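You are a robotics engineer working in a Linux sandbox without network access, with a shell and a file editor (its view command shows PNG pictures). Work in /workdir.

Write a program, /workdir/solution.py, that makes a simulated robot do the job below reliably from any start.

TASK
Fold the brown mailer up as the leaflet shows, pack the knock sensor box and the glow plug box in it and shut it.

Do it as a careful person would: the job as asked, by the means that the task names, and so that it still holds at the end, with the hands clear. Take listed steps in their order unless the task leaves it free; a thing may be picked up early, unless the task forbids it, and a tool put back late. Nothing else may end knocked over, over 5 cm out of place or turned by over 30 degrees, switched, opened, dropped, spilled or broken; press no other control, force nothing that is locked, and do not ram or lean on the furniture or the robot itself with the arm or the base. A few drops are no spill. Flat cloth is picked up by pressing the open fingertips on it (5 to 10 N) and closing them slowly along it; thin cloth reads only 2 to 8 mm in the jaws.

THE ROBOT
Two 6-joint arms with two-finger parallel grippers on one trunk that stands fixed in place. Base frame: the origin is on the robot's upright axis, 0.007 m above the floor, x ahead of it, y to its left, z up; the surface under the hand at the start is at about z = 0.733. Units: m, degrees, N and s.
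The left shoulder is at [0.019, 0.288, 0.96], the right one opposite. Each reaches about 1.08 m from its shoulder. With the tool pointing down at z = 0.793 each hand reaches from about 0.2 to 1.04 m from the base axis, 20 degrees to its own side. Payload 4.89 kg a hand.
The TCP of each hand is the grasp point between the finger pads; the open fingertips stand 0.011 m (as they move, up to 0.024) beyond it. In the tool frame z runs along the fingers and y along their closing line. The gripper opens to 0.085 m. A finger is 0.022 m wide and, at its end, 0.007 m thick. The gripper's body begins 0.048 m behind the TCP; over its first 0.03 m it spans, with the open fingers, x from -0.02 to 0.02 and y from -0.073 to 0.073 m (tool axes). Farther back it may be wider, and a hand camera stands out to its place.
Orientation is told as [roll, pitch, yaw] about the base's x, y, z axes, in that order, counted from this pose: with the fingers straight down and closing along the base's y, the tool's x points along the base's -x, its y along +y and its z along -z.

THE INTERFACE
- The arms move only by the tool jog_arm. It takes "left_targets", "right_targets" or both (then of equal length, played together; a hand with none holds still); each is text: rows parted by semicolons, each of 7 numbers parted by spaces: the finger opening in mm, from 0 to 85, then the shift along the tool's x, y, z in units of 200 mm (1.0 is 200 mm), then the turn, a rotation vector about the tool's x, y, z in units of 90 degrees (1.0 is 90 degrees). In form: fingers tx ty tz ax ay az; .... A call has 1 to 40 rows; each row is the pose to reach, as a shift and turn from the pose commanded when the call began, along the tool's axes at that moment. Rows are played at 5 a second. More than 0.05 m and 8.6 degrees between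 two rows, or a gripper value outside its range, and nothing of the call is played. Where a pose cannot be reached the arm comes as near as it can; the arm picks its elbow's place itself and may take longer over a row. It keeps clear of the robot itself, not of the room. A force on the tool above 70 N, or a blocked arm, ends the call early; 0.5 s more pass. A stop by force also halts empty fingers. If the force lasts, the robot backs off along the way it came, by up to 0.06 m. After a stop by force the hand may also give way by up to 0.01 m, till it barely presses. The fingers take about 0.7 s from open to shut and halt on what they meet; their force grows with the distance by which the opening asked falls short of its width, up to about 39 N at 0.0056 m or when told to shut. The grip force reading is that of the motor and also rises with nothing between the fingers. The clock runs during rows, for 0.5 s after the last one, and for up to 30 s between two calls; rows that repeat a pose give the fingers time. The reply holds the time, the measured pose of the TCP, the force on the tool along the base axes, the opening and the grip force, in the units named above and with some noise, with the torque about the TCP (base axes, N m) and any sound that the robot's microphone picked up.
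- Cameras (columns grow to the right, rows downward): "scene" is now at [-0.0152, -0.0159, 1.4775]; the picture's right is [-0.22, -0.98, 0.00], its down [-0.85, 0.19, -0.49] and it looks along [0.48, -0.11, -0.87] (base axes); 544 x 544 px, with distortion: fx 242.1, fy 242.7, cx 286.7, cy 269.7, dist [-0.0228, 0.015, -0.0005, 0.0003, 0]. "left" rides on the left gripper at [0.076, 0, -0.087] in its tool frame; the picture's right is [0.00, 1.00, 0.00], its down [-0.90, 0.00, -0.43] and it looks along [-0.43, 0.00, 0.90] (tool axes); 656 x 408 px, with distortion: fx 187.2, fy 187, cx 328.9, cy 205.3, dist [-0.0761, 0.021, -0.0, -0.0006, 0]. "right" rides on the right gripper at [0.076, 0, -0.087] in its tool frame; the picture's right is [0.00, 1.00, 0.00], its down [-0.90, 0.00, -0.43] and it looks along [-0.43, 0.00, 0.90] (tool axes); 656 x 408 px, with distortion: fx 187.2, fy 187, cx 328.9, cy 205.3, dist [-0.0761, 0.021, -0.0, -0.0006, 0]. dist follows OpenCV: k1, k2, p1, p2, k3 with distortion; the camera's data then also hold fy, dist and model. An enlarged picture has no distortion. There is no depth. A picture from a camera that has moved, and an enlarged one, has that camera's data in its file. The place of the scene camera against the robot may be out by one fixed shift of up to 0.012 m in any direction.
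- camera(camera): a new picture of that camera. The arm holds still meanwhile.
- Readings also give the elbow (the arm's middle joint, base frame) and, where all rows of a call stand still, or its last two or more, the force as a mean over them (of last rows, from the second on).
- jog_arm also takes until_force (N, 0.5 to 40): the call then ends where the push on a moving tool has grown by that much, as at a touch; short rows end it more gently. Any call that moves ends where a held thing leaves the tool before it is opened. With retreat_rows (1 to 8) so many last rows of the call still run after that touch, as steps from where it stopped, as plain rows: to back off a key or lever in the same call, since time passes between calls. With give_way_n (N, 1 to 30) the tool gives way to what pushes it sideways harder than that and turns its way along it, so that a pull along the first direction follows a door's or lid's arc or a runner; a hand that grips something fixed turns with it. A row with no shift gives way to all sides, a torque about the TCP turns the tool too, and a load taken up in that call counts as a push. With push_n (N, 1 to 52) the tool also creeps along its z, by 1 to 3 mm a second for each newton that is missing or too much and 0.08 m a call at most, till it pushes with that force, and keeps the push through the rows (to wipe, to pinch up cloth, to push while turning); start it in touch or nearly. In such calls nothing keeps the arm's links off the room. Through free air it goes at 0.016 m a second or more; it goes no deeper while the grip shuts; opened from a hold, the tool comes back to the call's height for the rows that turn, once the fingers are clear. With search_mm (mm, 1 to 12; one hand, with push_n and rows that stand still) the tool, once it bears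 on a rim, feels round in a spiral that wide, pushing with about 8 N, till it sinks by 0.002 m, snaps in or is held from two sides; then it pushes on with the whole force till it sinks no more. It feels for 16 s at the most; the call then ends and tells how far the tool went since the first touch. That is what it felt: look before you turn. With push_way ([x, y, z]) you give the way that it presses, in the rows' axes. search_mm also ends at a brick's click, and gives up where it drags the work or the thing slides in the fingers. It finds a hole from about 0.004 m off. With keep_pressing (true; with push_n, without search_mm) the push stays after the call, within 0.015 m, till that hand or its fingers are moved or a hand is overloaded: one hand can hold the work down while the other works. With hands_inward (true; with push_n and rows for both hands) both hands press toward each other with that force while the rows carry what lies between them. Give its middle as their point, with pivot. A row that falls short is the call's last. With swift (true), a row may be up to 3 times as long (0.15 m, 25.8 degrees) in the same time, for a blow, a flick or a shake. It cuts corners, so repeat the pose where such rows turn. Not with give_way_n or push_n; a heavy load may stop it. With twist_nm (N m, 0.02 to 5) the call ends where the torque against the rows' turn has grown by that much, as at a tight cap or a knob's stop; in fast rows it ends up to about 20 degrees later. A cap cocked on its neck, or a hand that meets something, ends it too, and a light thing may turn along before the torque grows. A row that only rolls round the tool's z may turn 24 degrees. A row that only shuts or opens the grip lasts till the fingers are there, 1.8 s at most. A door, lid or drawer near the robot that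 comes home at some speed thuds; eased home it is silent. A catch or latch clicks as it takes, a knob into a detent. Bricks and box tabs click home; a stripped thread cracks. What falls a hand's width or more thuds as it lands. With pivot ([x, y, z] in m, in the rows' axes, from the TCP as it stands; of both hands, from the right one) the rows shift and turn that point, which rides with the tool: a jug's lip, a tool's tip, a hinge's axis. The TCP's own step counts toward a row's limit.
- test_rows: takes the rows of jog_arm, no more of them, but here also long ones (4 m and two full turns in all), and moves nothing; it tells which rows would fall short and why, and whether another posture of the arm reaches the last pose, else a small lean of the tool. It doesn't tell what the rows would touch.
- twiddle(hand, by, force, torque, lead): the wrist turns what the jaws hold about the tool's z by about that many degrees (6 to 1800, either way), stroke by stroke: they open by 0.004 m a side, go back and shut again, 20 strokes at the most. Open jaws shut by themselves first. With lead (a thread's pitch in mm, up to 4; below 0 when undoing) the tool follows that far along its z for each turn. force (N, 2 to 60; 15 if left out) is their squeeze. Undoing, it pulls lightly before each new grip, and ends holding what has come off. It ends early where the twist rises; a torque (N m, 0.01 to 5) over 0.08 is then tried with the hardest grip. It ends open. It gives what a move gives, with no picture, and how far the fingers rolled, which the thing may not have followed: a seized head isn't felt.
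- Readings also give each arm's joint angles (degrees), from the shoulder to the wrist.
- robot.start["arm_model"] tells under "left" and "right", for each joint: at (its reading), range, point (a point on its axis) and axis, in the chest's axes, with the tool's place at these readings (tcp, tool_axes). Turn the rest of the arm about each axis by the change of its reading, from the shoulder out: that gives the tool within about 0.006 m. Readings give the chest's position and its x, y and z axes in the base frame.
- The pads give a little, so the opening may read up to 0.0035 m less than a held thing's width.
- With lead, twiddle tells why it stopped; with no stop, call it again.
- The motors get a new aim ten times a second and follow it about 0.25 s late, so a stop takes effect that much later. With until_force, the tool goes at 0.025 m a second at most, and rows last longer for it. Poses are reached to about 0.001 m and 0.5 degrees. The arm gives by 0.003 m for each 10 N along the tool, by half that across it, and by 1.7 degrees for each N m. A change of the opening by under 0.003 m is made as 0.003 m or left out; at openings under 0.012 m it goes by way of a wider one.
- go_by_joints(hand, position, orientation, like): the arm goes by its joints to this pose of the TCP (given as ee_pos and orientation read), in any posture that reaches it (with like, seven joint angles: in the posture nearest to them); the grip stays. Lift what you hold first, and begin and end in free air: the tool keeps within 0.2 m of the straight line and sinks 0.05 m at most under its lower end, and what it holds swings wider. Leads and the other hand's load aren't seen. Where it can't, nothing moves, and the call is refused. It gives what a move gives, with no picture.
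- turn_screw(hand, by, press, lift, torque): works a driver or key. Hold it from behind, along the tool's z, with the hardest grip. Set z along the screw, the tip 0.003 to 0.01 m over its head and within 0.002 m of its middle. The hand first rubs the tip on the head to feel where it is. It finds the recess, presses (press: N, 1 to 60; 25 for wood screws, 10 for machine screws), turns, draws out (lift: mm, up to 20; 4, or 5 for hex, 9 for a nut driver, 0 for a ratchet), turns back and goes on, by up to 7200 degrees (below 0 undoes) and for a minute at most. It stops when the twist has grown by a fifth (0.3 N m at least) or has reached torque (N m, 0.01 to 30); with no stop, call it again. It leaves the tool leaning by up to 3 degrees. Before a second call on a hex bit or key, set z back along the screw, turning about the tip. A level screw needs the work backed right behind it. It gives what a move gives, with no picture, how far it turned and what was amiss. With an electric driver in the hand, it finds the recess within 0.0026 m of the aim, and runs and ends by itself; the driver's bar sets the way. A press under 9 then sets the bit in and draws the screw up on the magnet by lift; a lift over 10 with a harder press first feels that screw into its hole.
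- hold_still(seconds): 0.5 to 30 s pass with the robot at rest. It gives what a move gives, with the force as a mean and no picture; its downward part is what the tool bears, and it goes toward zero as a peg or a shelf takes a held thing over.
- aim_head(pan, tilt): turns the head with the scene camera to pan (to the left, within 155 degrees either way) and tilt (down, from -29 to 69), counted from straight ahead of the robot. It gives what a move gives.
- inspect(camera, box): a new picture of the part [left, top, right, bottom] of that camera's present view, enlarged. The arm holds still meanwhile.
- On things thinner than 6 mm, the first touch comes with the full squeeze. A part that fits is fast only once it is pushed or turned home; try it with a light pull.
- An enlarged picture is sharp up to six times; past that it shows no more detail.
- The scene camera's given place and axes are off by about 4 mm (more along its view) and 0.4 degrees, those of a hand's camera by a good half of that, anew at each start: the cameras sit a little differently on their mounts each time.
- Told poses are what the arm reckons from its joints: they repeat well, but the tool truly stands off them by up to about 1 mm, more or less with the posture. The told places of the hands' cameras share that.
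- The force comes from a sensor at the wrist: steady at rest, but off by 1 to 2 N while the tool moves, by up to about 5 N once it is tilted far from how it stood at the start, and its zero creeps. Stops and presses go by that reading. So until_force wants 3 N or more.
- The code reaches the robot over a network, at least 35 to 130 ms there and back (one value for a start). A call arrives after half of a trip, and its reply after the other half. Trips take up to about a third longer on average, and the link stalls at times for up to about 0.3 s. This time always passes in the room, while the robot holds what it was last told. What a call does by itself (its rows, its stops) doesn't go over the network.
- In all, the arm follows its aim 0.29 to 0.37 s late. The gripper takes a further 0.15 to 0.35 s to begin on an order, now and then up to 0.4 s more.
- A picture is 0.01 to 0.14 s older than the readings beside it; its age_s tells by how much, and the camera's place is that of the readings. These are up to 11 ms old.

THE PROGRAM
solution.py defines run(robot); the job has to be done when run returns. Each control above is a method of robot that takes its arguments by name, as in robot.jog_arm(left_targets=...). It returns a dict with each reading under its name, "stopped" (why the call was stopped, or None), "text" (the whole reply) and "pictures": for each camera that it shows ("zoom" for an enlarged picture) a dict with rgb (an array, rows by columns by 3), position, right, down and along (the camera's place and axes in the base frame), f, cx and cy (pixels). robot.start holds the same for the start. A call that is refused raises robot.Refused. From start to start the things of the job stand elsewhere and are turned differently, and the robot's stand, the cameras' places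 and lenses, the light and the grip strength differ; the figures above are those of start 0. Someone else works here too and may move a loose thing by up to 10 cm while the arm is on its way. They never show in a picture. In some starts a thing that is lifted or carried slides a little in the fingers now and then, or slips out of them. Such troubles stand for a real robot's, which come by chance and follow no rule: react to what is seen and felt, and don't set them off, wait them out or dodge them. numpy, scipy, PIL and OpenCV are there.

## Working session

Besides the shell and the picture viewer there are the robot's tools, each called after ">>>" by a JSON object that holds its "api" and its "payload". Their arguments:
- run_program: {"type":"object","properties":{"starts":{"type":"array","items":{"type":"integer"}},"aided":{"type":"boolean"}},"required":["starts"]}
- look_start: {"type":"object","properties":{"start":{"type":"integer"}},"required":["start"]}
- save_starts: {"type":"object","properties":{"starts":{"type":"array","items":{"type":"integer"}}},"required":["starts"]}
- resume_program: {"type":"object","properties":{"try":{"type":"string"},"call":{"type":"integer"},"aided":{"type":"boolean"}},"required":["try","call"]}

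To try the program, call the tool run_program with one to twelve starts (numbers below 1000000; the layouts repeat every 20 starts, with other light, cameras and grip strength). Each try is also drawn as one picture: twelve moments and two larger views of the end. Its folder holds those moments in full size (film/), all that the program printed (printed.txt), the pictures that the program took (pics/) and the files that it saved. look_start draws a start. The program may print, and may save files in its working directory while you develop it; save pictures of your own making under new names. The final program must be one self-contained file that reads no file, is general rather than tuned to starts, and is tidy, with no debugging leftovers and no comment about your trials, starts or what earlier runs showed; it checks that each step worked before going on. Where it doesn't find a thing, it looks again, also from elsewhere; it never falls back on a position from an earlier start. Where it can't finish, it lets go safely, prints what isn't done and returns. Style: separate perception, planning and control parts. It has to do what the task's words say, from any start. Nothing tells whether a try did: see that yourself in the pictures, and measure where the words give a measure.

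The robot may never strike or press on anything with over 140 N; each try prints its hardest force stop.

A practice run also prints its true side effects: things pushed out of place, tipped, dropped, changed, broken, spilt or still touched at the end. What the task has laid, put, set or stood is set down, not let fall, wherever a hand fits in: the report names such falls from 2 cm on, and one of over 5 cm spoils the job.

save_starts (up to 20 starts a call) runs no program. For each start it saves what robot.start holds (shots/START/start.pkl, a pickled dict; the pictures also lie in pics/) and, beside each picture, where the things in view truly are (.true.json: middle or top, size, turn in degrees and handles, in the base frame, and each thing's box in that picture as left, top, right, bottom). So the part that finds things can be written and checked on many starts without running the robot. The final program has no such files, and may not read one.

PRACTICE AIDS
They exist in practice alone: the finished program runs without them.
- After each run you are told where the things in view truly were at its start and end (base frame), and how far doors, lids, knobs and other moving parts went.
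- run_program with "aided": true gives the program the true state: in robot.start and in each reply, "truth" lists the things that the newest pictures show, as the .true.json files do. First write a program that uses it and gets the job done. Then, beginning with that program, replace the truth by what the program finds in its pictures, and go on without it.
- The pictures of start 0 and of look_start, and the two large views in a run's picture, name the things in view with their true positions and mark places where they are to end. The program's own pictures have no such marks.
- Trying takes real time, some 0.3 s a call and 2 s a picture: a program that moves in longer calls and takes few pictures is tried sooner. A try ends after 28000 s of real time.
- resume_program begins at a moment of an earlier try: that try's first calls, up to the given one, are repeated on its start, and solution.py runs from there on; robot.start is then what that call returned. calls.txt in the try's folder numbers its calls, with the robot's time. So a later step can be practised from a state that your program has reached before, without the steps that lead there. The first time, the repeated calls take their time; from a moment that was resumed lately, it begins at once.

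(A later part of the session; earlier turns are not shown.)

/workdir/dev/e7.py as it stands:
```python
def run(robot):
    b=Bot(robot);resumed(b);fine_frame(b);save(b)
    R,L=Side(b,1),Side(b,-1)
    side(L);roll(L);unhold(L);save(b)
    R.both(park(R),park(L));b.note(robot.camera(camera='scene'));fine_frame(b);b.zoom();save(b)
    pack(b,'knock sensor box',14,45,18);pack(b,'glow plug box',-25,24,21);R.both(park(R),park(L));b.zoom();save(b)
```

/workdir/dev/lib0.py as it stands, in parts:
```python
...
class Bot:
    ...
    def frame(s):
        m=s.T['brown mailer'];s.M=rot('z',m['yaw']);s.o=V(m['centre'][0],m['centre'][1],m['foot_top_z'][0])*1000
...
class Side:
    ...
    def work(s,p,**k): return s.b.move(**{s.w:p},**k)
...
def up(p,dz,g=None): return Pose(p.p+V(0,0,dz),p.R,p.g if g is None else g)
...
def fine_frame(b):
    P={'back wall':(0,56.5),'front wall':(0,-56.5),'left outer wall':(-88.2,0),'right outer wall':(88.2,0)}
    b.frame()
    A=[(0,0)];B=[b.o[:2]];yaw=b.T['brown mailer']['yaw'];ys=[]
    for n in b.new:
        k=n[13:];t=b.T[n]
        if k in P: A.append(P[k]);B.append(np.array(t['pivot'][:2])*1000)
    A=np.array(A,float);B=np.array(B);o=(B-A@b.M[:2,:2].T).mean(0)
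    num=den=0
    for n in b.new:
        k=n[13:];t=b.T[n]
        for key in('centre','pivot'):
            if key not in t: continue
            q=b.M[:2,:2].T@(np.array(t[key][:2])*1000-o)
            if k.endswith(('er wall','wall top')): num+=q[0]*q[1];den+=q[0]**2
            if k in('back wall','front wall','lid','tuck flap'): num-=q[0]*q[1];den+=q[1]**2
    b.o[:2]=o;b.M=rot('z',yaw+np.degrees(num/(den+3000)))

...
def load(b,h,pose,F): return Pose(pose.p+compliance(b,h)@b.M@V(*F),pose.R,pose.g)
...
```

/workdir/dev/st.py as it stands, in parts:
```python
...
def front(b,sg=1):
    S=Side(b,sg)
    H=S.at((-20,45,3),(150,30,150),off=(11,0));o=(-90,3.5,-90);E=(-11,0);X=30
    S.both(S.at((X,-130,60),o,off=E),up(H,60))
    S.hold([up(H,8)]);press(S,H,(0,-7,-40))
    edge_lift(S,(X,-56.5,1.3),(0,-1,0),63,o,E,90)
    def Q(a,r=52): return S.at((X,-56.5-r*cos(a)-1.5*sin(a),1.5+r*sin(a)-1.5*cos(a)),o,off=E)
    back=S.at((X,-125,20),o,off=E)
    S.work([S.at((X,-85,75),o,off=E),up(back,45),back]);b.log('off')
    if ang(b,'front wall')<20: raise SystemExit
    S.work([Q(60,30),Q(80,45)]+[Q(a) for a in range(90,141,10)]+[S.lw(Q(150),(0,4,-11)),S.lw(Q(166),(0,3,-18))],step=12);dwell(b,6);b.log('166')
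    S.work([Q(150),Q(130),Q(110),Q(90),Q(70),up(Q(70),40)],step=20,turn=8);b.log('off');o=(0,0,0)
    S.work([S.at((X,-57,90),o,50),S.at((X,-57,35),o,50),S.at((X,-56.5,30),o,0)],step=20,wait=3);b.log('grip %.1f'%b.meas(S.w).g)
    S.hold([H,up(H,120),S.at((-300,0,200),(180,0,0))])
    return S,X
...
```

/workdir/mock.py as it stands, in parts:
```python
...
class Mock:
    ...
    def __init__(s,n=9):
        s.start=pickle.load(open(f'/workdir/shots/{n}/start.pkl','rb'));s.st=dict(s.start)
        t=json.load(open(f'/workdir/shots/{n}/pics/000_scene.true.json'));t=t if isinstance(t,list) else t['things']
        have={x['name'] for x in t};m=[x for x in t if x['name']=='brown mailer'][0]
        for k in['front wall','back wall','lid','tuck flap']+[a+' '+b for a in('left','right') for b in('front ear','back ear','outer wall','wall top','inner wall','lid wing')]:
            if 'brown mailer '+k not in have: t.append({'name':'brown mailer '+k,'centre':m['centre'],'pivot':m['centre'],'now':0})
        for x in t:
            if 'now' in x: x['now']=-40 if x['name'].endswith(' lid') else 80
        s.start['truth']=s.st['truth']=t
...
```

View /workdir/v/a.png

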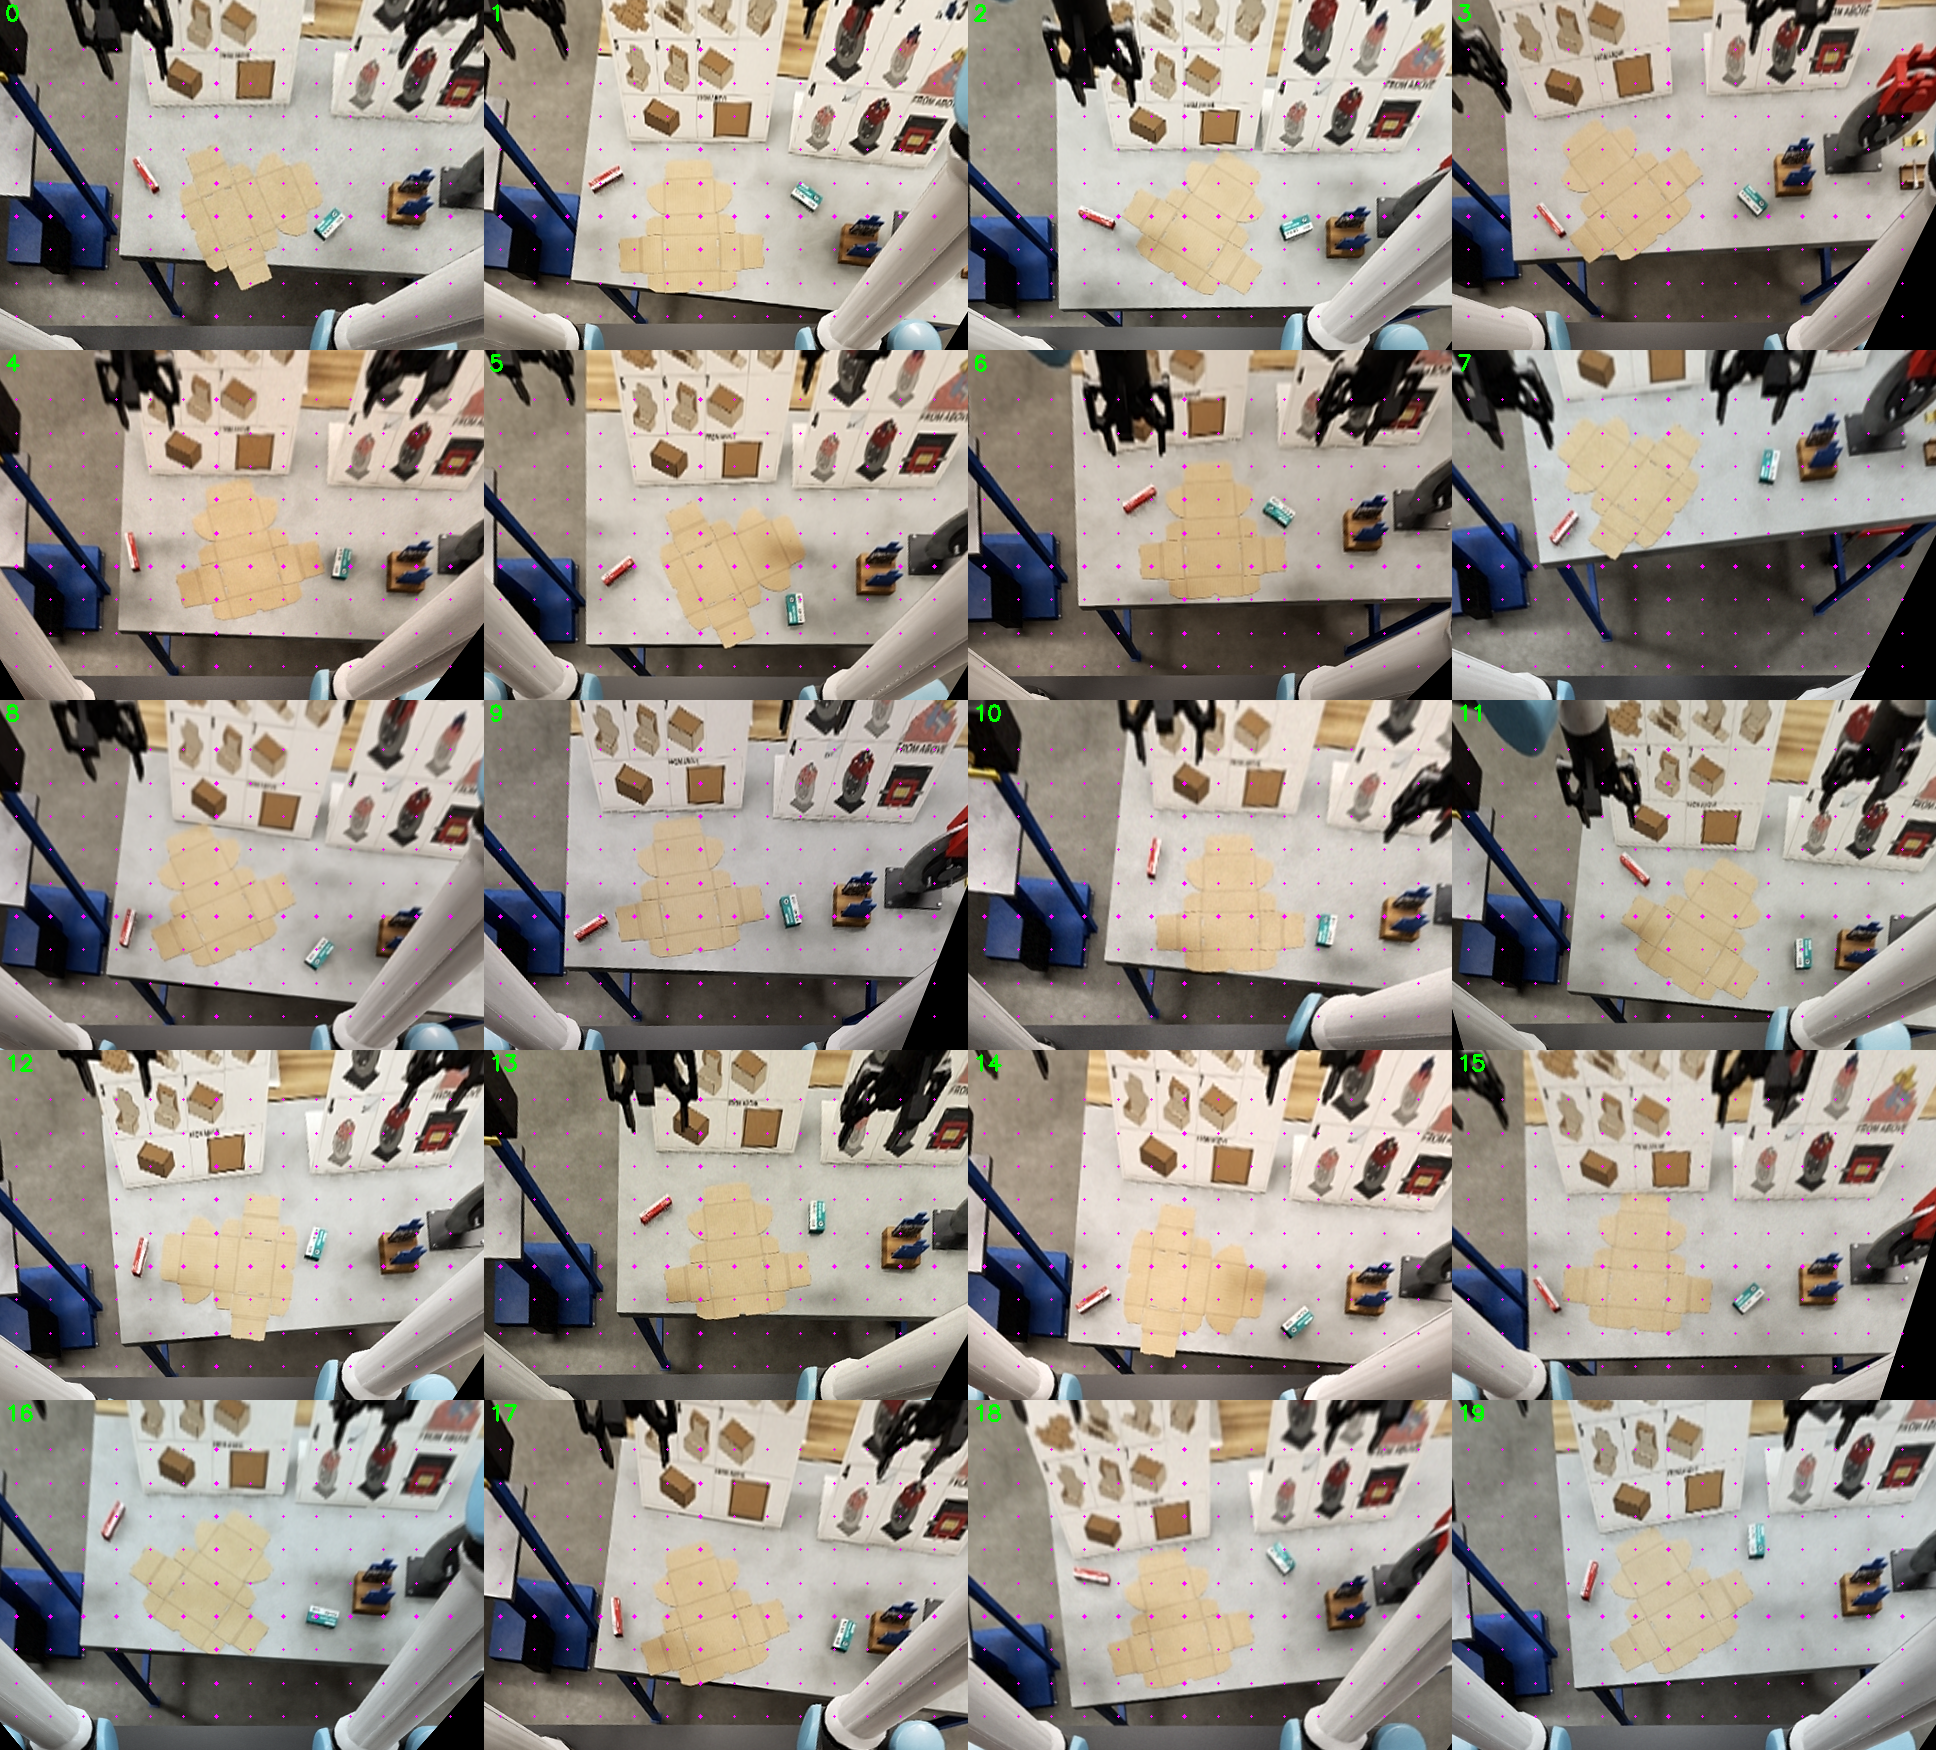

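```bash
cd /workdir && ls runs/033_start9/pics | tail -12; cat runs/033_start9/pics/181_zoom.json; python3 - <<'E'
import cv2,numpy as np,glob,json
ims=[]
for f in ['runs/028_start9/pics/056_zoom.png','runs/033_start9/pics/194_zoom.png','runs/034_start9/pics/232_zoom.png','runs/036_start9/pics/260_zoom.png']:
    im=cv2.imread(f);x=cv2.GaussianBlur(im.astype('f4'),(0,0),.8)
    v=x.reshape(-1,3);g=v[(v.min(1)>120)&(v.min(1)>.82*v.max(1))];w=np.median(g,0);print(w)
    x=x/w;B,G,R=cv2.split(x);t=(R-B)/np.sqrt(R+B+.05)
    ims.append(np.vstack([im,cv2.applyColorMap(np.clip(t*600,0,255).astype('u1'),cv2.COLORMAP_JET)]))
cv2.imwrite('v/a.png',cv2.resize(np.hstack(ims),None,fx=.75,fy=.75))
l=open('runs/033_start9/calls.jsonl').read().split('\n');print(len(l),l[-2][:150],list(json.loads(l[-2]).keys()),list(json.loads(l[-2])['r'].keys())[-4:])
E
```

```text
157_zoom.json
157_zoom.png
162_zoom.json
162_zoom.png
164_zoom.json
164_zoom.png
180_scene.json
180_scene.png
181_zoom.json
181_zoom.png
194_zoom.json
194_zoom.png
{"position": [-0.0094, 0.0074, 1.4819], "right": [0.0962, -0.9954, -0.0001], "down": [-0.8358, -0.0808, -0.543], "along": [0.5405, 0.0523, -0.8397], "f": 1027.6, "cx": 236.6, "cy": 323.7, "age_s": 0.022}[179.36092 182.1654  185.93057]
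[186.10757 188.34506 191.9223 ]
[183.57071 186.33115 190.0156 ]
[179.25558 181.84073 185.29219]Traceback (most recent call last):
  File "<stdin>", line 9, in <module>
FileNotFoundError: [Errno 2] No such file or directory: 'runs/033_start9/calls.jsonl'
```

View /workdir/v/a.png

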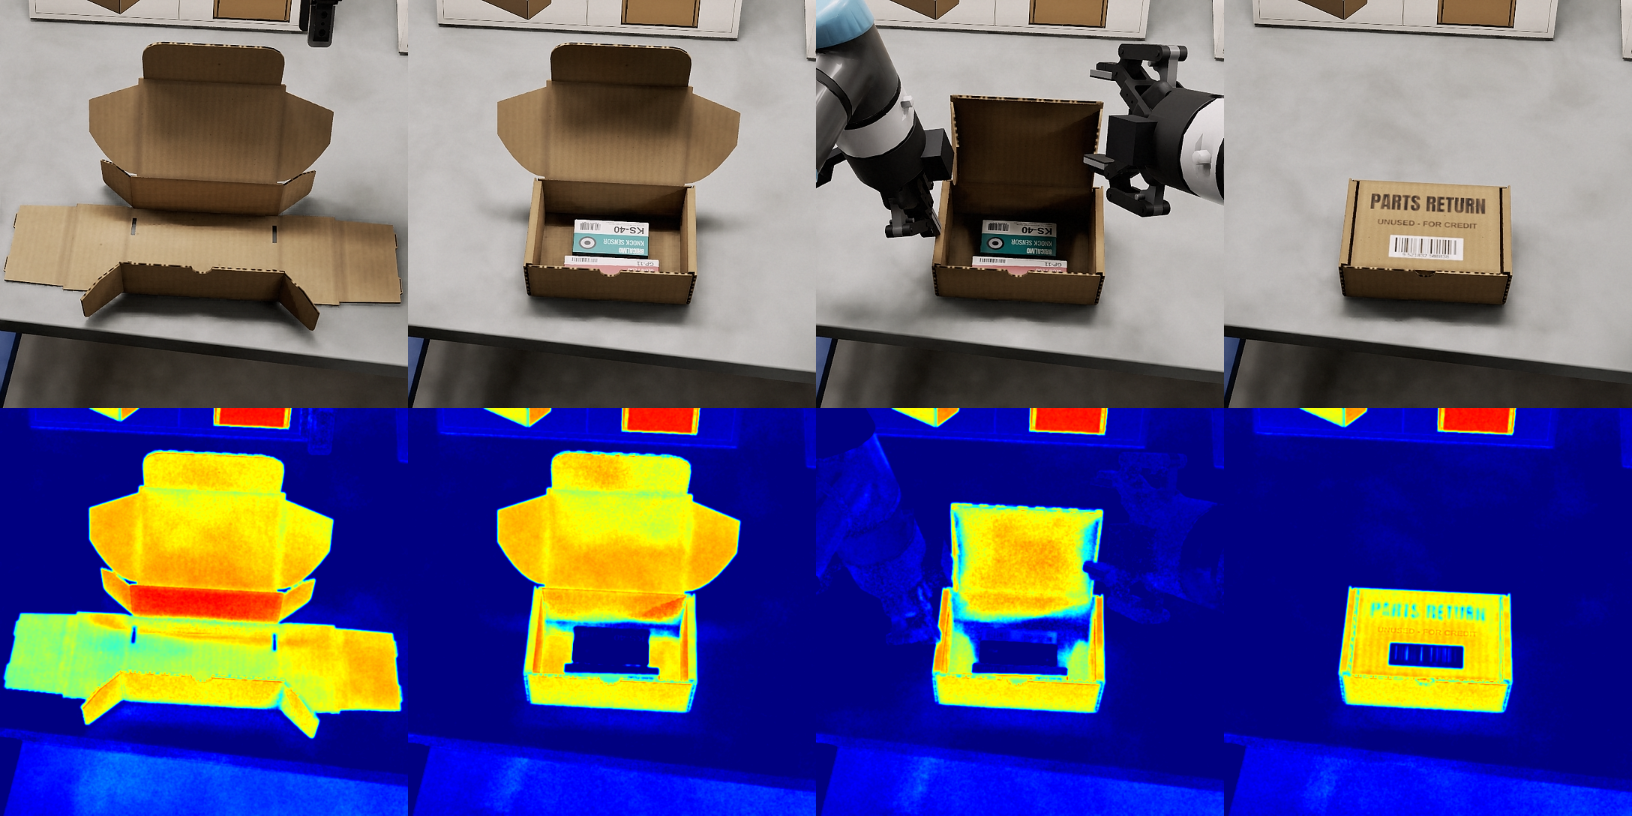

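```bash
mkdir -p /workdir/src && cd /workdir && cat > src/a_geometry.py <<'E'
"""Fold the brown mailer, pack the knock sensor box and the glow plug box in it and shut it.

Lengths are in mm, angles in degrees, forces in N. The mailer's frame lies on the bench under
the middle of its base: X toward its right wall, Y toward its lid, Z up.
"""
import re
from collections import namedtuple

import cv2
import numpy as np
from scipy import ndimage
from scipy.optimize import least_squares
from scipy.spatial import ConvexHull
from scipy.spatial.transform import Rotation

# =============================================================================================
# Geometry: frames, the robot, the mailer and the boxes
# =============================================================================================

HANDS = ("left", "right")
EX, EY, EZ = np.eye(3)


class Trouble(Exception):
    """A step did not work."""


def vec(*values):
    return np.array(values, float)


def sin(angle):
    return np.sin(np.radians(angle))


def cos(angle):
    return np.cos(np.radians(angle))


def bearing(x, y):
    return float(np.degrees(np.arctan2(y, x)))


def wrap(angle, period=360):
    return (angle + period / 2) % period - period / 2


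def rot(axis, angle):
    return cv2.Rodrigues(np.radians(angle) * np.asarray(axis, float))[0]


def rectangle(x0, x1, y0, y1):
    return [(x0, y0), (x1, y0), (x1, y1), (x0, y1)]


def prism(outline, bottom, top):
    return np.array([(x, y, z) for z in (bottom, top) for x, y in outline], float)


class Frame:
    """An upright frame in the robot's base frame."""

    def __init__(self, origin, yaw):
        self.origin, self.yaw, self.axes = vec(*origin), yaw, rot(EZ, yaw)

    def to_base(self, points):
        return self.origin + np.asarray(points, float) @ self.axes.T

    def to_local(self, points):
        return (np.asarray(points, float) - self.origin) @ self.axes

    def apart(self, other, radius=100):
        """About how far a point at this radius moves from one frame to the other."""
        turn = np.radians(abs(wrap(other.yaw - self.yaw)))
        return np.linalg.norm((other.origin - self.origin)[:2]) + radius * turn


class Pose(namedtuple("Pose", "tcp axes gap")):
    """A hand's place and tool axes in the base frame, and the opening of its fingers."""

    def shifted(self, shift):
        return self._replace(tcp=self.tcp + shift)

    def raised(self, height):
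        return self.shifted(height * EZ)

    def drawn_back(self, distance):
        return self.shifted(-distance * self.axes[:, 2])

    def opened(self, gap):
        return self._replace(gap=gap)

    def tip(self, edge=(0, 0)):
        return self.tcp + self.axes @ vec(*edge, tip_length(self.gap))


def tip_length(gap):
    """How far the fingertips stand beyond the TCP."""
    return np.sqrt(57.49 ** 2 - (gap / 2 - 5.7) ** 2) - 33


def tool(camera, lean=0, toward=0):
    """Axes of a downward tool with its camera at one bearing, its body leaning toward another."""
    return rot((-sin(toward), cos(toward), 0), lean) @ rot(EZ, camera - 180) @ np.diag([-1.0, 1, -1])


def joint_axes(model, angles):
    """Points (m, from the chest) and directions of an arm's joint axes, and its TCP."""
    turn, shift, points, axes = np.eye(3), np.zeros(3), [], []
    for point, axis, at, angle in zip(model["point"], model["axis"], model["at"], angles):
        points.append(turn @ point + shift)
        axes.append(turn @ axis)
        step = rot(axes[-1], angle - at)
        turn, shift = step @ turn, step @ (shift - points[-1]) + points[-1]
    return np.array(points), np.array(axes), turn @ model["tcp"] + shift


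CARD = 3.0                        # thickness; the creases lie in its middle
HALF_X, HALF_Y = 88.2, 56.5       # the base, crease to crease
WALL, RIM, INNER = 63.0, 6.8, 61.5
EAR_X, EAR = 84.8, 52.5
LID, TUCK = 109.4, 56.6
WING_X = 77.1
TOP = WALL + CARD / 2             # height of the creases at the top of the walls

Panel = namedtuple("Panel", "parent crease outward outline")


def cut_panels():
    """The panels of the flat blank, each after the one that it hangs on."""
    lid, tuck = HALF_Y + WALL, HALF_Y + WALL + LID
    rim, inner = HALF_X + WALL, HALF_X + WALL + RIM
    corner = [(52 + 20 * cos(a), tuck + TUCK - 20 + 20 * sin(a)) for a in (0, 30, 60, 90)]
    panels = {
        "base": Panel(None, (0, 0), (1, 0), rectangle(-HALF_X, HALF_X, -HALF_Y, HALF_Y)),
        "front wall": Panel("base", (0, -HALF_Y), (0, -1), rectangle(-EAR_X, EAR_X, -lid, -HALF_Y)),
        "back wall": Panel("base", (0, HALF_Y), (0, 1), rectangle(-EAR_X, EAR_X, HALF_Y, lid)),
        "lid": Panel("back wall", (0, lid), (0, 1), rectangle(-WING_X, WING_X, lid, tuck)),
        "tuck": Panel("lid", (0, tuck), (0, 1),
                      [(-72, tuck), (72, tuck)] + corner + [(-x, y) for x, y in corner[::-1]]),
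    }
    ear = [(0, 3), (EAR, 3), (EAR, 46.5), (26, 61), (0, 61)]
    wing = [(0, 4), (10, 6), (24, 13), (37, 26), (54, 48), (54, 84), (0, 102)]
    for side, s in zip(HANDS, (-1, 1)):
        for name, parent, x, outline in (
                ("front ear", "front wall", EAR_X, [(EAR_X + w, -HALF_Y - h) for w, h in ear]),
                ("back ear", "back wall", EAR_X, [(EAR_X + w, HALF_Y + h) for w, h in ear]),
                ("wing", "lid", WING_X, [(WING_X + w, lid + h) for w, h in wing]),
                ("outer wall", "base", HALF_X, rectangle(HALF_X, rim, -57, 57)),
                ("rim", side + " outer wall", rim, rectangle(rim, inner, -53, 53)),
                ("inner wall", side + " rim", inner,
                 [(inner, -53), (inner + INNER, -50.5), (inner + INNER, 50.5), (inner, 53)])):
            panels[f"{side} {name}"] = Panel(parent, (s * x, 0), (s, 0), [(s * u, v) for u, v in outline])
    return panels


PANELS = cut_panels()
PRISMS = {name: prism(panel.outline, 0, CARD) for name, panel in PANELS.items()}


class Mailer(namedtuple("Mailer", "frame folds")):
    """Where the mailer lies and how far each panel is folded from flat."""

    def folded(self, folds):
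        return Mailer(self.frame, {**self.folds, **folds})

    def corners(self):
        """The corners of every panel in the base frame."""
        places = {None: (self.frame.axes, self.frame.origin)}
        for name, panel in PANELS.items():
            axes, origin = places[panel.parent]
            crease = vec(*panel.crease, CARD / 2)
            turn = rot((panel.outward[1], -panel.outward[0], 0), self.folds.get(name, 0))
            places[name] = axes @ turn, origin + axes @ (crease - turn @ crease)
        return [PRISMS[name] @ places[name][0].T + places[name][1] for name in PANELS]


Carton = namedtuple("Carton", "name length width height hue packed_y")
CARTONS = (Carton("knock sensor box", 85, 45, 18, 178, 11),
           Carton("glow plug box", 105, 24, 21, 358, -26))
E
cat > src/b_perception.py <<'E'


# =============================================================================================
# Perception
# =============================================================================================

class Grid:
    """A level raster in the base frame; rows grow with x, columns with y."""

    def __init__(self, centre, half, cell):
        self.corner, self.cell = vec(*centre[:2]) - half, cell
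        self.shape = tuple(int(2 * h / cell) + 1 for h in np.broadcast_to(half, 2))

    def points(self, z):
        places = self.corner + self.cell * np.indices(self.shape).transpose(1, 2, 0)
        return np.dstack([places, np.full(self.shape, z)])

    def pixels(self, points):
        return ((np.asarray(points)[..., :2] - self.corner) / self.cell)[..., ::-1]

    def fill(self, shapes):
        return fill_hulls(self.shape, [self.pixels(shape) for shape in shapes])

    def distance_to(self, mask):
        return ndimage.distance_transform_edt(~mask) * self.cell if mask.any() else np.full(self.shape, 1e3)

    def read(self, raster, points):
        return sample(raster, self.pixels(points))


def sample(image, pixels):
    return ndimage.map_coordinates(np.asarray(image, np.float32), [pixels[..., 1], pixels[..., 0]],
                                   order=1, mode="nearest")


def fill_hulls(shape, pixel_sets):
    mask = np.zeros(shape, np.uint8)
    for pixels in pixel_sets:
        cv2.fillConvexPoly(mask, cv2.convexHull(np.round(pixels * 16).astype(np.int32)), 1, shift=4)
    return mask > 0


def morph(mask, operation, radius):
    size = 2 * int(round(radius)) + 1
    disc = cv2.getStructuringElement(cv2.MORPH_ELLIPSE, (size, size))
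    return cv2.morphologyEx(mask.astype(np.uint8), operation, disc) > 0


def patches(mask, least):
    """The connected parts of a mask that have at least so many pixels, the largest first."""
    labels, count = ndimage.label(mask, np.ones((3, 3)))
    sizes = np.bincount(labels.ravel(), minlength=count + 1)[1:]
    return [labels == i + 1 for i in np.argsort(-sizes) if sizes[i] >= least]


def contrast(colour):
    """The largest step in any colour channel around each pixel."""
    return cv2.morphologyEx(colour, cv2.MORPH_GRADIENT, np.ones((3, 3))).max(2)


def arm_spheres(joints, axes, hand):
    """Rows of x, y, z and radius that cover an arm and its gripper."""
    def on_tool(*point):
        return hand.tcp + hand.axes @ point

    upper_end = joints[3] + axes[1] * ((joints[1] - joints[3]) @ axes[1])
    chain = [joints[0], joints[1], upper_end, *joints[3:], on_tool(0, 0, -110)]
    rods = list(zip(chain, chain[1:], (85, 75, 85, 65, 66, 62, 52)))
    rods += [(on_tool(-40, 0, -100), on_tool(82, 0, -100), 32), (on_tool(0, -52, -60), on_tool(0, 52, -60), 25)]
    for s in (-1, 1):
        root = on_tool(0, s * (hand.gap / 2 + 14), tip_length(hand.gap) - 48)
        rods += [(on_tool(0, s * 45, -55), root, 22), (root, hand.tip((0, s * (hand.gap / 2 + 8))), 14)]
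    return np.array([(*point, radius) for start, end, radius in rods
                     for point in np.linspace(start, end, int(3 * np.linalg.norm(end - start) / radius) + 2)])


class Camera:
    """The camera of a picture; a correction takes it from a frame as it saw it to the true one."""

    def __init__(self, picture, correction=None):
        self.position = 1000 * vec(*picture["position"])
        self.axes = np.array([picture[name] for name in ("right", "down", "along")], float)
        self.focal = vec(picture["f"], picture.get("fy", picture["f"]))
        self.centre = vec(picture["cx"], picture["cy"])
        self.k1, self.k2 = picture.get("dist", (0, 0))[:2]
        self.shape = picture["rgb"].shape[:2]
        if correction:
            seen, true = correction
            self.position = true.to_base(seen.to_local(self.position))
            self.axes = self.axes @ rot(EZ, true.yaw - seen.yaw).T

    def project(self, points):
        local = (points - self.position) @ self.axes.T
        flat = local[..., :2] / np.maximum(local[..., 2:], 10)
        square = np.minimum((flat ** 2).sum(-1, keepdims=True), 4)
        return self.centre + self.focal * flat * (1 + self.k1 * square + self.k2 * square ** 2)

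    def pixel_size(self, point):
        return (point - self.position) @ self.axes[2] / self.focal[0]

    def window(self, points):
        """The box of the picture's own proportions that holds these points."""
        pixels, size = self.project(points), vec(*self.shape[::-1])
        half = size * np.clip((np.ptp(pixels, axis=0) / size).max(), 0.17, 0.98) / 2
        middle = np.clip((pixels.min(0) + pixels.max(0)) / 2, half, size - half)
        return [int(v) for v in (*(middle - half), *(middle + half))]

    def shadow(self, points, z):
        """Where the sight lines through these points meet the level z."""
        rays = points - self.position
        return self.position + rays * (z - self.position[2]) / rays[:, 2:]


class View(Camera):
    """A picture, its colours scaled so that the bench is (1, 1, 1), with masks of card and of the arms."""

    def __init__(self, picture, spheres, correction=None):
        super().__init__(picture, correction)
        self.hidden = self.cover(spheres)
        colour = cv2.GaussianBlur(np.asarray(picture["rgb"], np.float32), (0, 0), 0.8)
        self.colour = colour / self.bench_colour(colour[~self.hidden][::7])
        red, green, blue = cv2.split(self.colour)
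        tan = ((red - blue) / np.sqrt(red + blue + 0.05) > 0.14) & (green - blue > 0.25 * (red - blue))
        self.card = ndimage.binary_fill_holes(morph(morph(tan, cv2.MORPH_OPEN, 1), cv2.MORPH_CLOSE, 1))

    def cover(self, spheres):
        mask = np.zeros(self.shape, np.uint8)
        for centre, radius, pixel in zip(spheres[:, :3], spheres[:, 3], self.project(spheres[:, :3])):
            ray = centre - self.position
            slant = ray @ self.axes[2] / np.linalg.norm(ray)
            if slant > 0.4 and np.linalg.norm(ray) > 2 * radius:
                size = radius / self.pixel_size(centre) / np.sqrt(slant)
                cv2.circle(mask, tuple(int(v) for v in pixel), int(size) + 1, 1, -1)
        if mask.mean() > 0.97:
            raise Trouble("the arms hide the view")
        return mask > 0

    @staticmethod
    def bench_colour(pixels):
        pale = pixels[pixels.min(1) >= np.percentile(pixels.min(1), 85)]
        shade = pixels / np.median(pale, axis=0)
        return np.median(pixels[(shade.min(1) > 0.7) & (np.ptp(shade, axis=1) < 0.08)], axis=0)

    def from_above(self, image, grid, z, outside=0):
        pixels = self.project(grid.points(z)).astype(np.float32)
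        return cv2.remap(np.asarray(image, np.float32), pixels, None, cv2.INTER_LINEAR, borderValue=outside)

    def silhouette(self, mailer):
        return fill_hulls(self.shape, [self.project(corners) for corners in mailer.corners()])


def edge_weights(spacing=4):
    """The matrix that turns the panels' corners into points along all their edges."""
    total, first, rows = sum(map(len, PRISMS.values())), 0, []
    for corners in PRISMS.values():
        count = len(corners) // 2
        for start in range(2 * count):
            end = start - start % count + (start + 1) % count
            steps = int(np.linalg.norm(corners[end] - corners[start]) / spacing) + 1
            for share in (np.arange(steps) + 0.5) / steps:
                rows.append(np.zeros(total))
                rows[-1][[first + start, first + end]] = 1 - share, share
        first += 2 * count
    return np.array(rows)


EDGE_WEIGHTS = edge_weights()


def outline_weights(view, mailer):
    """The rows of EDGE_WEIGHTS that lie on the mailer's outline and in plain view."""
    corners = mailer.corners()
    pixels = view.project(EDGE_WEIGHTS @ np.vstack(corners))
    keep = (sample(view.hidden, pixels) == 0) & ((pixels > 3) & (pixels < vec(*view.shape[::-1]) - 4)).all(1)
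    for panel in corners:
        sides = ConvexHull(view.project(panel), qhull_options="QJ").equations
        keep &= (pixels @ sides[:, :2].T + sides[:, 2]).max(1) > -0.3
    return EDGE_WEIGHTS[keep]


def agreement(view, mailer):
    """Card pixels that the mailer would cover, less the other pixels that it would cover."""
    covered = view.silhouette(mailer) & ~view.hidden
    return 2 * np.count_nonzero(covered & view.card) - np.count_nonzero(covered)


def scan_fold(view, mailer, name, angles, margin=40):
    """The angle of one fold that suits the view; the expected one unless another is better by so many mm2."""
    expected = mailer.folds.get(name, 0)
    area = view.pixel_size(mailer.frame.origin) ** 2
    scores = {a: area * agreement(view, mailer.folded({name: a})) for a in (expected, *angles)}
    return min((a for a in scores if scores[a] >= max(scores.values()) - margin), key=lambda a: abs(a - expected))


def search_mailer(view, mailer, turns):
    """The mailer, shifted anywhere in the view and turned by one of these angles, where it suits best."""
    origin = mailer.frame.origin
    scene, stamp = Grid(origin, 720, 4), Grid(origin, 360, 4)
    evidence = view.from_above(np.where(view.hidden, 0, 2 * view.card - 1), scene, origin[2])
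    found = []
    for turn in turns:
        turned = mailer._replace(frame=Frame(origin, mailer.frame.yaw + turn))
        inside = stamp.fill([view.shadow(corners, origin[2]) for corners in turned.corners()])
        template = 2 * inside.astype(np.float32) - morph(inside, cv2.MORPH_DILATE, 3)
        _, score, _, (column, row) = cv2.minMaxLoc(cv2.matchTemplate(evidence, template, cv2.TM_CCORR))
        shift = scene.corner + scene.cell * vec(row, column) - stamp.corner
        found.append((score, Frame(origin + (*shift, 0), turned.frame.yaw)))
    return mailer._replace(frame=max(found, key=lambda entry: entry[0])[1])


def fit_mailer(view, mailer, loose=None, free_height=False):
    """Fits the mailer's outline to the card in a view.

    loose gives the spread of the folds that may be off. Returns the mailer and the share of
    its outline that lies on an edge of the card.
    """
    loose = loose or {}
    distance = view.pixel_size(mailer.frame.origin) * np.where(
        view.card, 0.5 - ndimage.distance_transform_edt(view.card),
        ndimage.distance_transform_edt(~view.card) - 0.5).astype(np.float32)
    spread = vec(15, 15, 25 if free_height else 0, 6, *loose.values())

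    def changed(change):
        change = change * spread
        folds = {name: mailer.folds.get(name, 0) + by for name, by in zip(loose, change[4:])}
        return Mailer(Frame(mailer.frame.origin + change[:3], mailer.frame.yaw + change[3]), {**mailer.folds, **folds})

    def misses(change, weights):
        return sample(distance, view.project(weights @ np.vstack(changed(change).corners())))

    def residuals(change, weights, tolerance):
        miss = misses(change, weights)
        return np.r_[np.sign(miss) * np.sqrt(np.log1p((miss / tolerance) ** 2)), 1.5 * change]

    best = np.zeros(len(spread))
    for tolerance in (8, 4, 2, 1.5, 1.5):
        weights = outline_weights(view, changed(best))
        if len(weights) < 40:
            return mailer, 0.0
        best = least_squares(residuals, best, args=(weights, tolerance), max_nfev=12, ftol=1e-4).x
    return changed(best), float(np.mean(abs(misses(best, weights)) < 2.5))


def find_carton(view, carton, grid, bench_z):
    """The frame of a box that lies on the bench (X along it), or None."""
    z = bench_z + carton.height / 2
    colour = view.from_above(view.colour, grid, z)
    hue, saturation, value = cv2.split(cv2.cvtColor(colour, cv2.COLOR_RGB2HSV))
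    inked = (abs(wrap(hue - carton.hue)) < 18) & (saturation * value > 0.15) & (saturation > 0.22)
    other = view.from_above(view.hidden, grid, z, outside=1) > 0.5
    for patch in patches(view.from_above(view.card, grid, z) > 0.5, 600 / grid.cell ** 2):
        other |= patch
    marked = inked | ((view.from_above(contrast(view.colour), grid, z) > 0.13) & (grid.distance_to(other) > 7))
    found = []
    for ink in patches(morph(inked, cv2.MORPH_CLOSE, 6 / grid.cell), 350 / grid.cell ** 2):
        body = morph(marked & (grid.distance_to(ink) < 0.55 * carton.width), cv2.MORPH_CLOSE, 5 / grid.cell)
        cells = np.argwhere(patches(body | ink, 1)[0]).astype(np.float32)
        middle, sides, angle = cv2.minAreaRect(cells * grid.cell)
        excess = vec(max(sides) - carton.length, min(sides) - carton.width)
        if -8 < excess.min() and excess.max() < 36:
            found.append((abs(excess - 10).sum(),
                          Frame((*(grid.corner + middle), bench_z), angle + 90 * (sides[1] > sides[0]))))
    return min(found, key=lambda entry: entry[0])[1] if found else None


class Bench:
    """How far each place is from the bench's edge and from whatever else stands on it."""

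    def __init__(self, view, mailer, cartons):
        z = mailer.frame.origin[2]
        grid = self.grid = Grid((600, 0), (440, 600), 4)
        colour = view.from_above(view.colour, grid, z)
        known = grid.fill([view.shadow(corners, z) for corners in mailer.corners() + cartons])
        known = grid.distance_to(known | (view.from_above(view.hidden, grid, z, outside=1) > 0.5)) < 18
        steps = cv2.dilate(contrast(cv2.blur(view.colour.mean(2), (2, 2))[..., None].repeat(2, 2)), np.ones((2, 2)))
        bare = (colour.min(2) > 0.68) & (np.ptp(colour, axis=2) < 0.1) & (view.from_above(steps, grid, z) < 0.07)
        beside = grid.distance_to(grid.fill(mailer.corners())) < 40
        top = [np.argwhere(patch) for patch in patches(morph(bare, cv2.MORPH_OPEN, 2), 60) if (patch & beside).any()]
        if not top:
            raise Trouble("the bench top is not in view")
        self.inside = grid.distance_to(~fill_hulls(grid.shape, [np.vstack(top)[:, ::-1]])) + 6
        taken = np.zeros(grid.shape, bool)
        for patch in patches(~bare & ~known & (self.inside > 24), 40):
            taken |= patch & (view.from_above(steps, grid, z) >= 0.07)
        self.room = grid.distance_to(np.logical_or.accumulate(taken, axis=0))
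E
cat > tp.py <<'E'
import pickle,json,time,sys
exec(open('src/a_geometry.py').read()+open('src/b_perception.py').read())
np.set_printoptions(precision=1,suppress=True,linewidth=200)
def spheres(s,model=None):
    out=[]
    for h in HANDS:
        p,a,_=joint_axes((model or s['arm_model'])[h],s[h+'_joint angles'])
        P=Pose(1000*vec(*s[h+'_ee_pos']),Rotation.from_euler('xyz',s[h+'_orientation'],degrees=True).as_matrix()@np.diag([-1.,1,-1]),1000*s[h+'_finger_gap'])
        out.append(arm_spheres(1000*(p+s['chest position']),a,P))
    return np.vstack(out)
def survey(n):
    s=pickle.load(open(f'shots/{n}/start.pkl','rb'));t=json.load(open(f'shots/{n}/pics/000_scene.true.json'));t={x['name']:x for x in(t if isinstance(t,list) else t['things'])}
    v=View(s['pictures']['scene'],spheres(s))
    m=search_mailer(v,Mailer(Frame((550,0,738),-90),{}),range(-180,180,4));m,q=fit_mailer(v,m,free_height=True)
    T=t['brown mailer'];true=Frame((T['centre'][0]*1e3,T['centre'][1]*1e3,T['foot_top_z'][0]*1e3),wrap(T['yaw']+90)-90)
    txt=f'{n} q={q:.2f} {m.frame.origin-true.origin} {wrap(m.frame.yaw-true.yaw):.1f}'
    v=View(s['pictures']['scene'],spheres(s),(m.frame,true));m=Mailer(true,{});cs={}
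    for c in CARTONS:
        f=find_carton(v,c,Grid((600,0),(440,600),2),true.origin[2]);cs[c]=f
        txt+=' | '+('None' if f is None else f"{f.to_local(1e3*vec(*t[c.name]['centre']))[:2]} {wrap(f.yaw-t[c.name]['yaw'],180):.0f}")
    B=Bench(v,m,[f.to_base(prism(rectangle(-c.length/2,c.length/2,-c.width/2,c.width/2),0,c.height)) for c,f in cs.items() if f])
    return v,m,cs,B,txt
if __name__=='__main__':
    ims=[]
    for n in range(20):
        t0=time.time();v,m,cs,B,txt=survey(n);print(txt,'%.1fs'%(time.time()-t0))
        im=np.clip(v.from_above(v.colour,B.grid,m.frame.origin[2])*170,0,255).astype('u1')
        im[B.room==0,0]=255;im[(B.inside>6)&(B.inside<12)]=(0,255,0);im[v.from_above(v.hidden,B.grid,740)>.5,2]=255;im[v.from_above(v.card,B.grid,m.frame.origin[2])>.5,1]=255
        ims.append(im[::-1,::-1,::-1])
    cv2.imwrite('v/a.png',np.vstack([np.hstack(ims[i:i+5]) for i in range(0,20,5)]))
E
python3 tp.py
```

```text
0 q=0.31 [-5.6  6.  -8.5] -0.7 | [6.4 7.8] -1 | None 0.7s
1 q=0.14 [-4.   4.2 -2.2] -0.6 | [-6.  10.7] 3 | [3.6 7.5] 2 0.7s
2 q=0.27 [ -1.1   5.1 -11.6] -0.0 | [3.2 3.8] 2 | [-2.8 -2.2] 0 0.7s
3 q=0.25 [ 3.1  6.7 -4.8] 0.1 | [ 5.7 14.8] 1 | [-2.3  0.9] 2 0.7s
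4 q=0.22 [-1.7 10.5 -8.3] -0.4 | [ -1.4 -11.1] -0 | [-1.1  5.2] 1 0.7s
5 q=0.42 [-0.7 -4.1 -9.3] -0.7 | None | [-4.2  0.8] 1 0.7s
6 q=0.13 [ 0.5 15.  -4. ] 0.9 | None | [ 3.6 -0.3] 1 0.7s
7 q=0.38 [ 10.6   2.  -26.3] -0.0 | None | [-1.  16.6] 3 0.7s
8 q=0.12 [-4.   3.6 -2.8] 0.6 | [-6.4 -6.2] -1 | [5.8 6.3] -0 0.7s
9 q=0.17 [-4.8  1.5  4.6] -0.2 | [-3.3 -0.8] -0 | [ 0.2 -3.9] 1 0.7s
10 q=0.15 [ 3.1 -7.6 -7.5] 0.1 | None | [5.  6.7] 3 0.7s
11 q=0.15 [ 2.9 -2.4 -6.6] 0.8 | [-4. -3.] -1 | [-0.7  0.7] 0 0.7s
12 q=0.29 [ -1.    0.4 -20.4] 0.7 | [ 2.5 -6.2] -1 | [10.3 13. ] 4 0.7s
13 q=0.25 [ -0.5   3.4 -10.4] 0.6 | None | [ 3.8 -0.4] 1 0.7s
14 q=0.30 [ 4.   5.5 -7.8] -0.3 | None | [-7.3 12.8] -0 0.7s
15 q=0.23 [ 0.9  1.6 -5.9] -0.2 | [-1.4  3.5] 2 | None 0.7s
16 q=0.29 [  6.8   0.8 -13.3] -1.1 | [5.3 5.2] 1 | [ 142. -884.] 28 0.7s
17 q=0.21 [ 3.1  3.  -8. ] 0.1 | None | [-2.8  2.4] -1 0.7s
18 q=0.13 [-7.1  8.1  1.5] -0.8 | [ 1.7 11.2] 1 | [7.2 7.7] 5 0.7s
19 q=0.24 [  7.5   3.9 -15.5] 0.9 | None | [4.4 2.1] -0 0.7s
```

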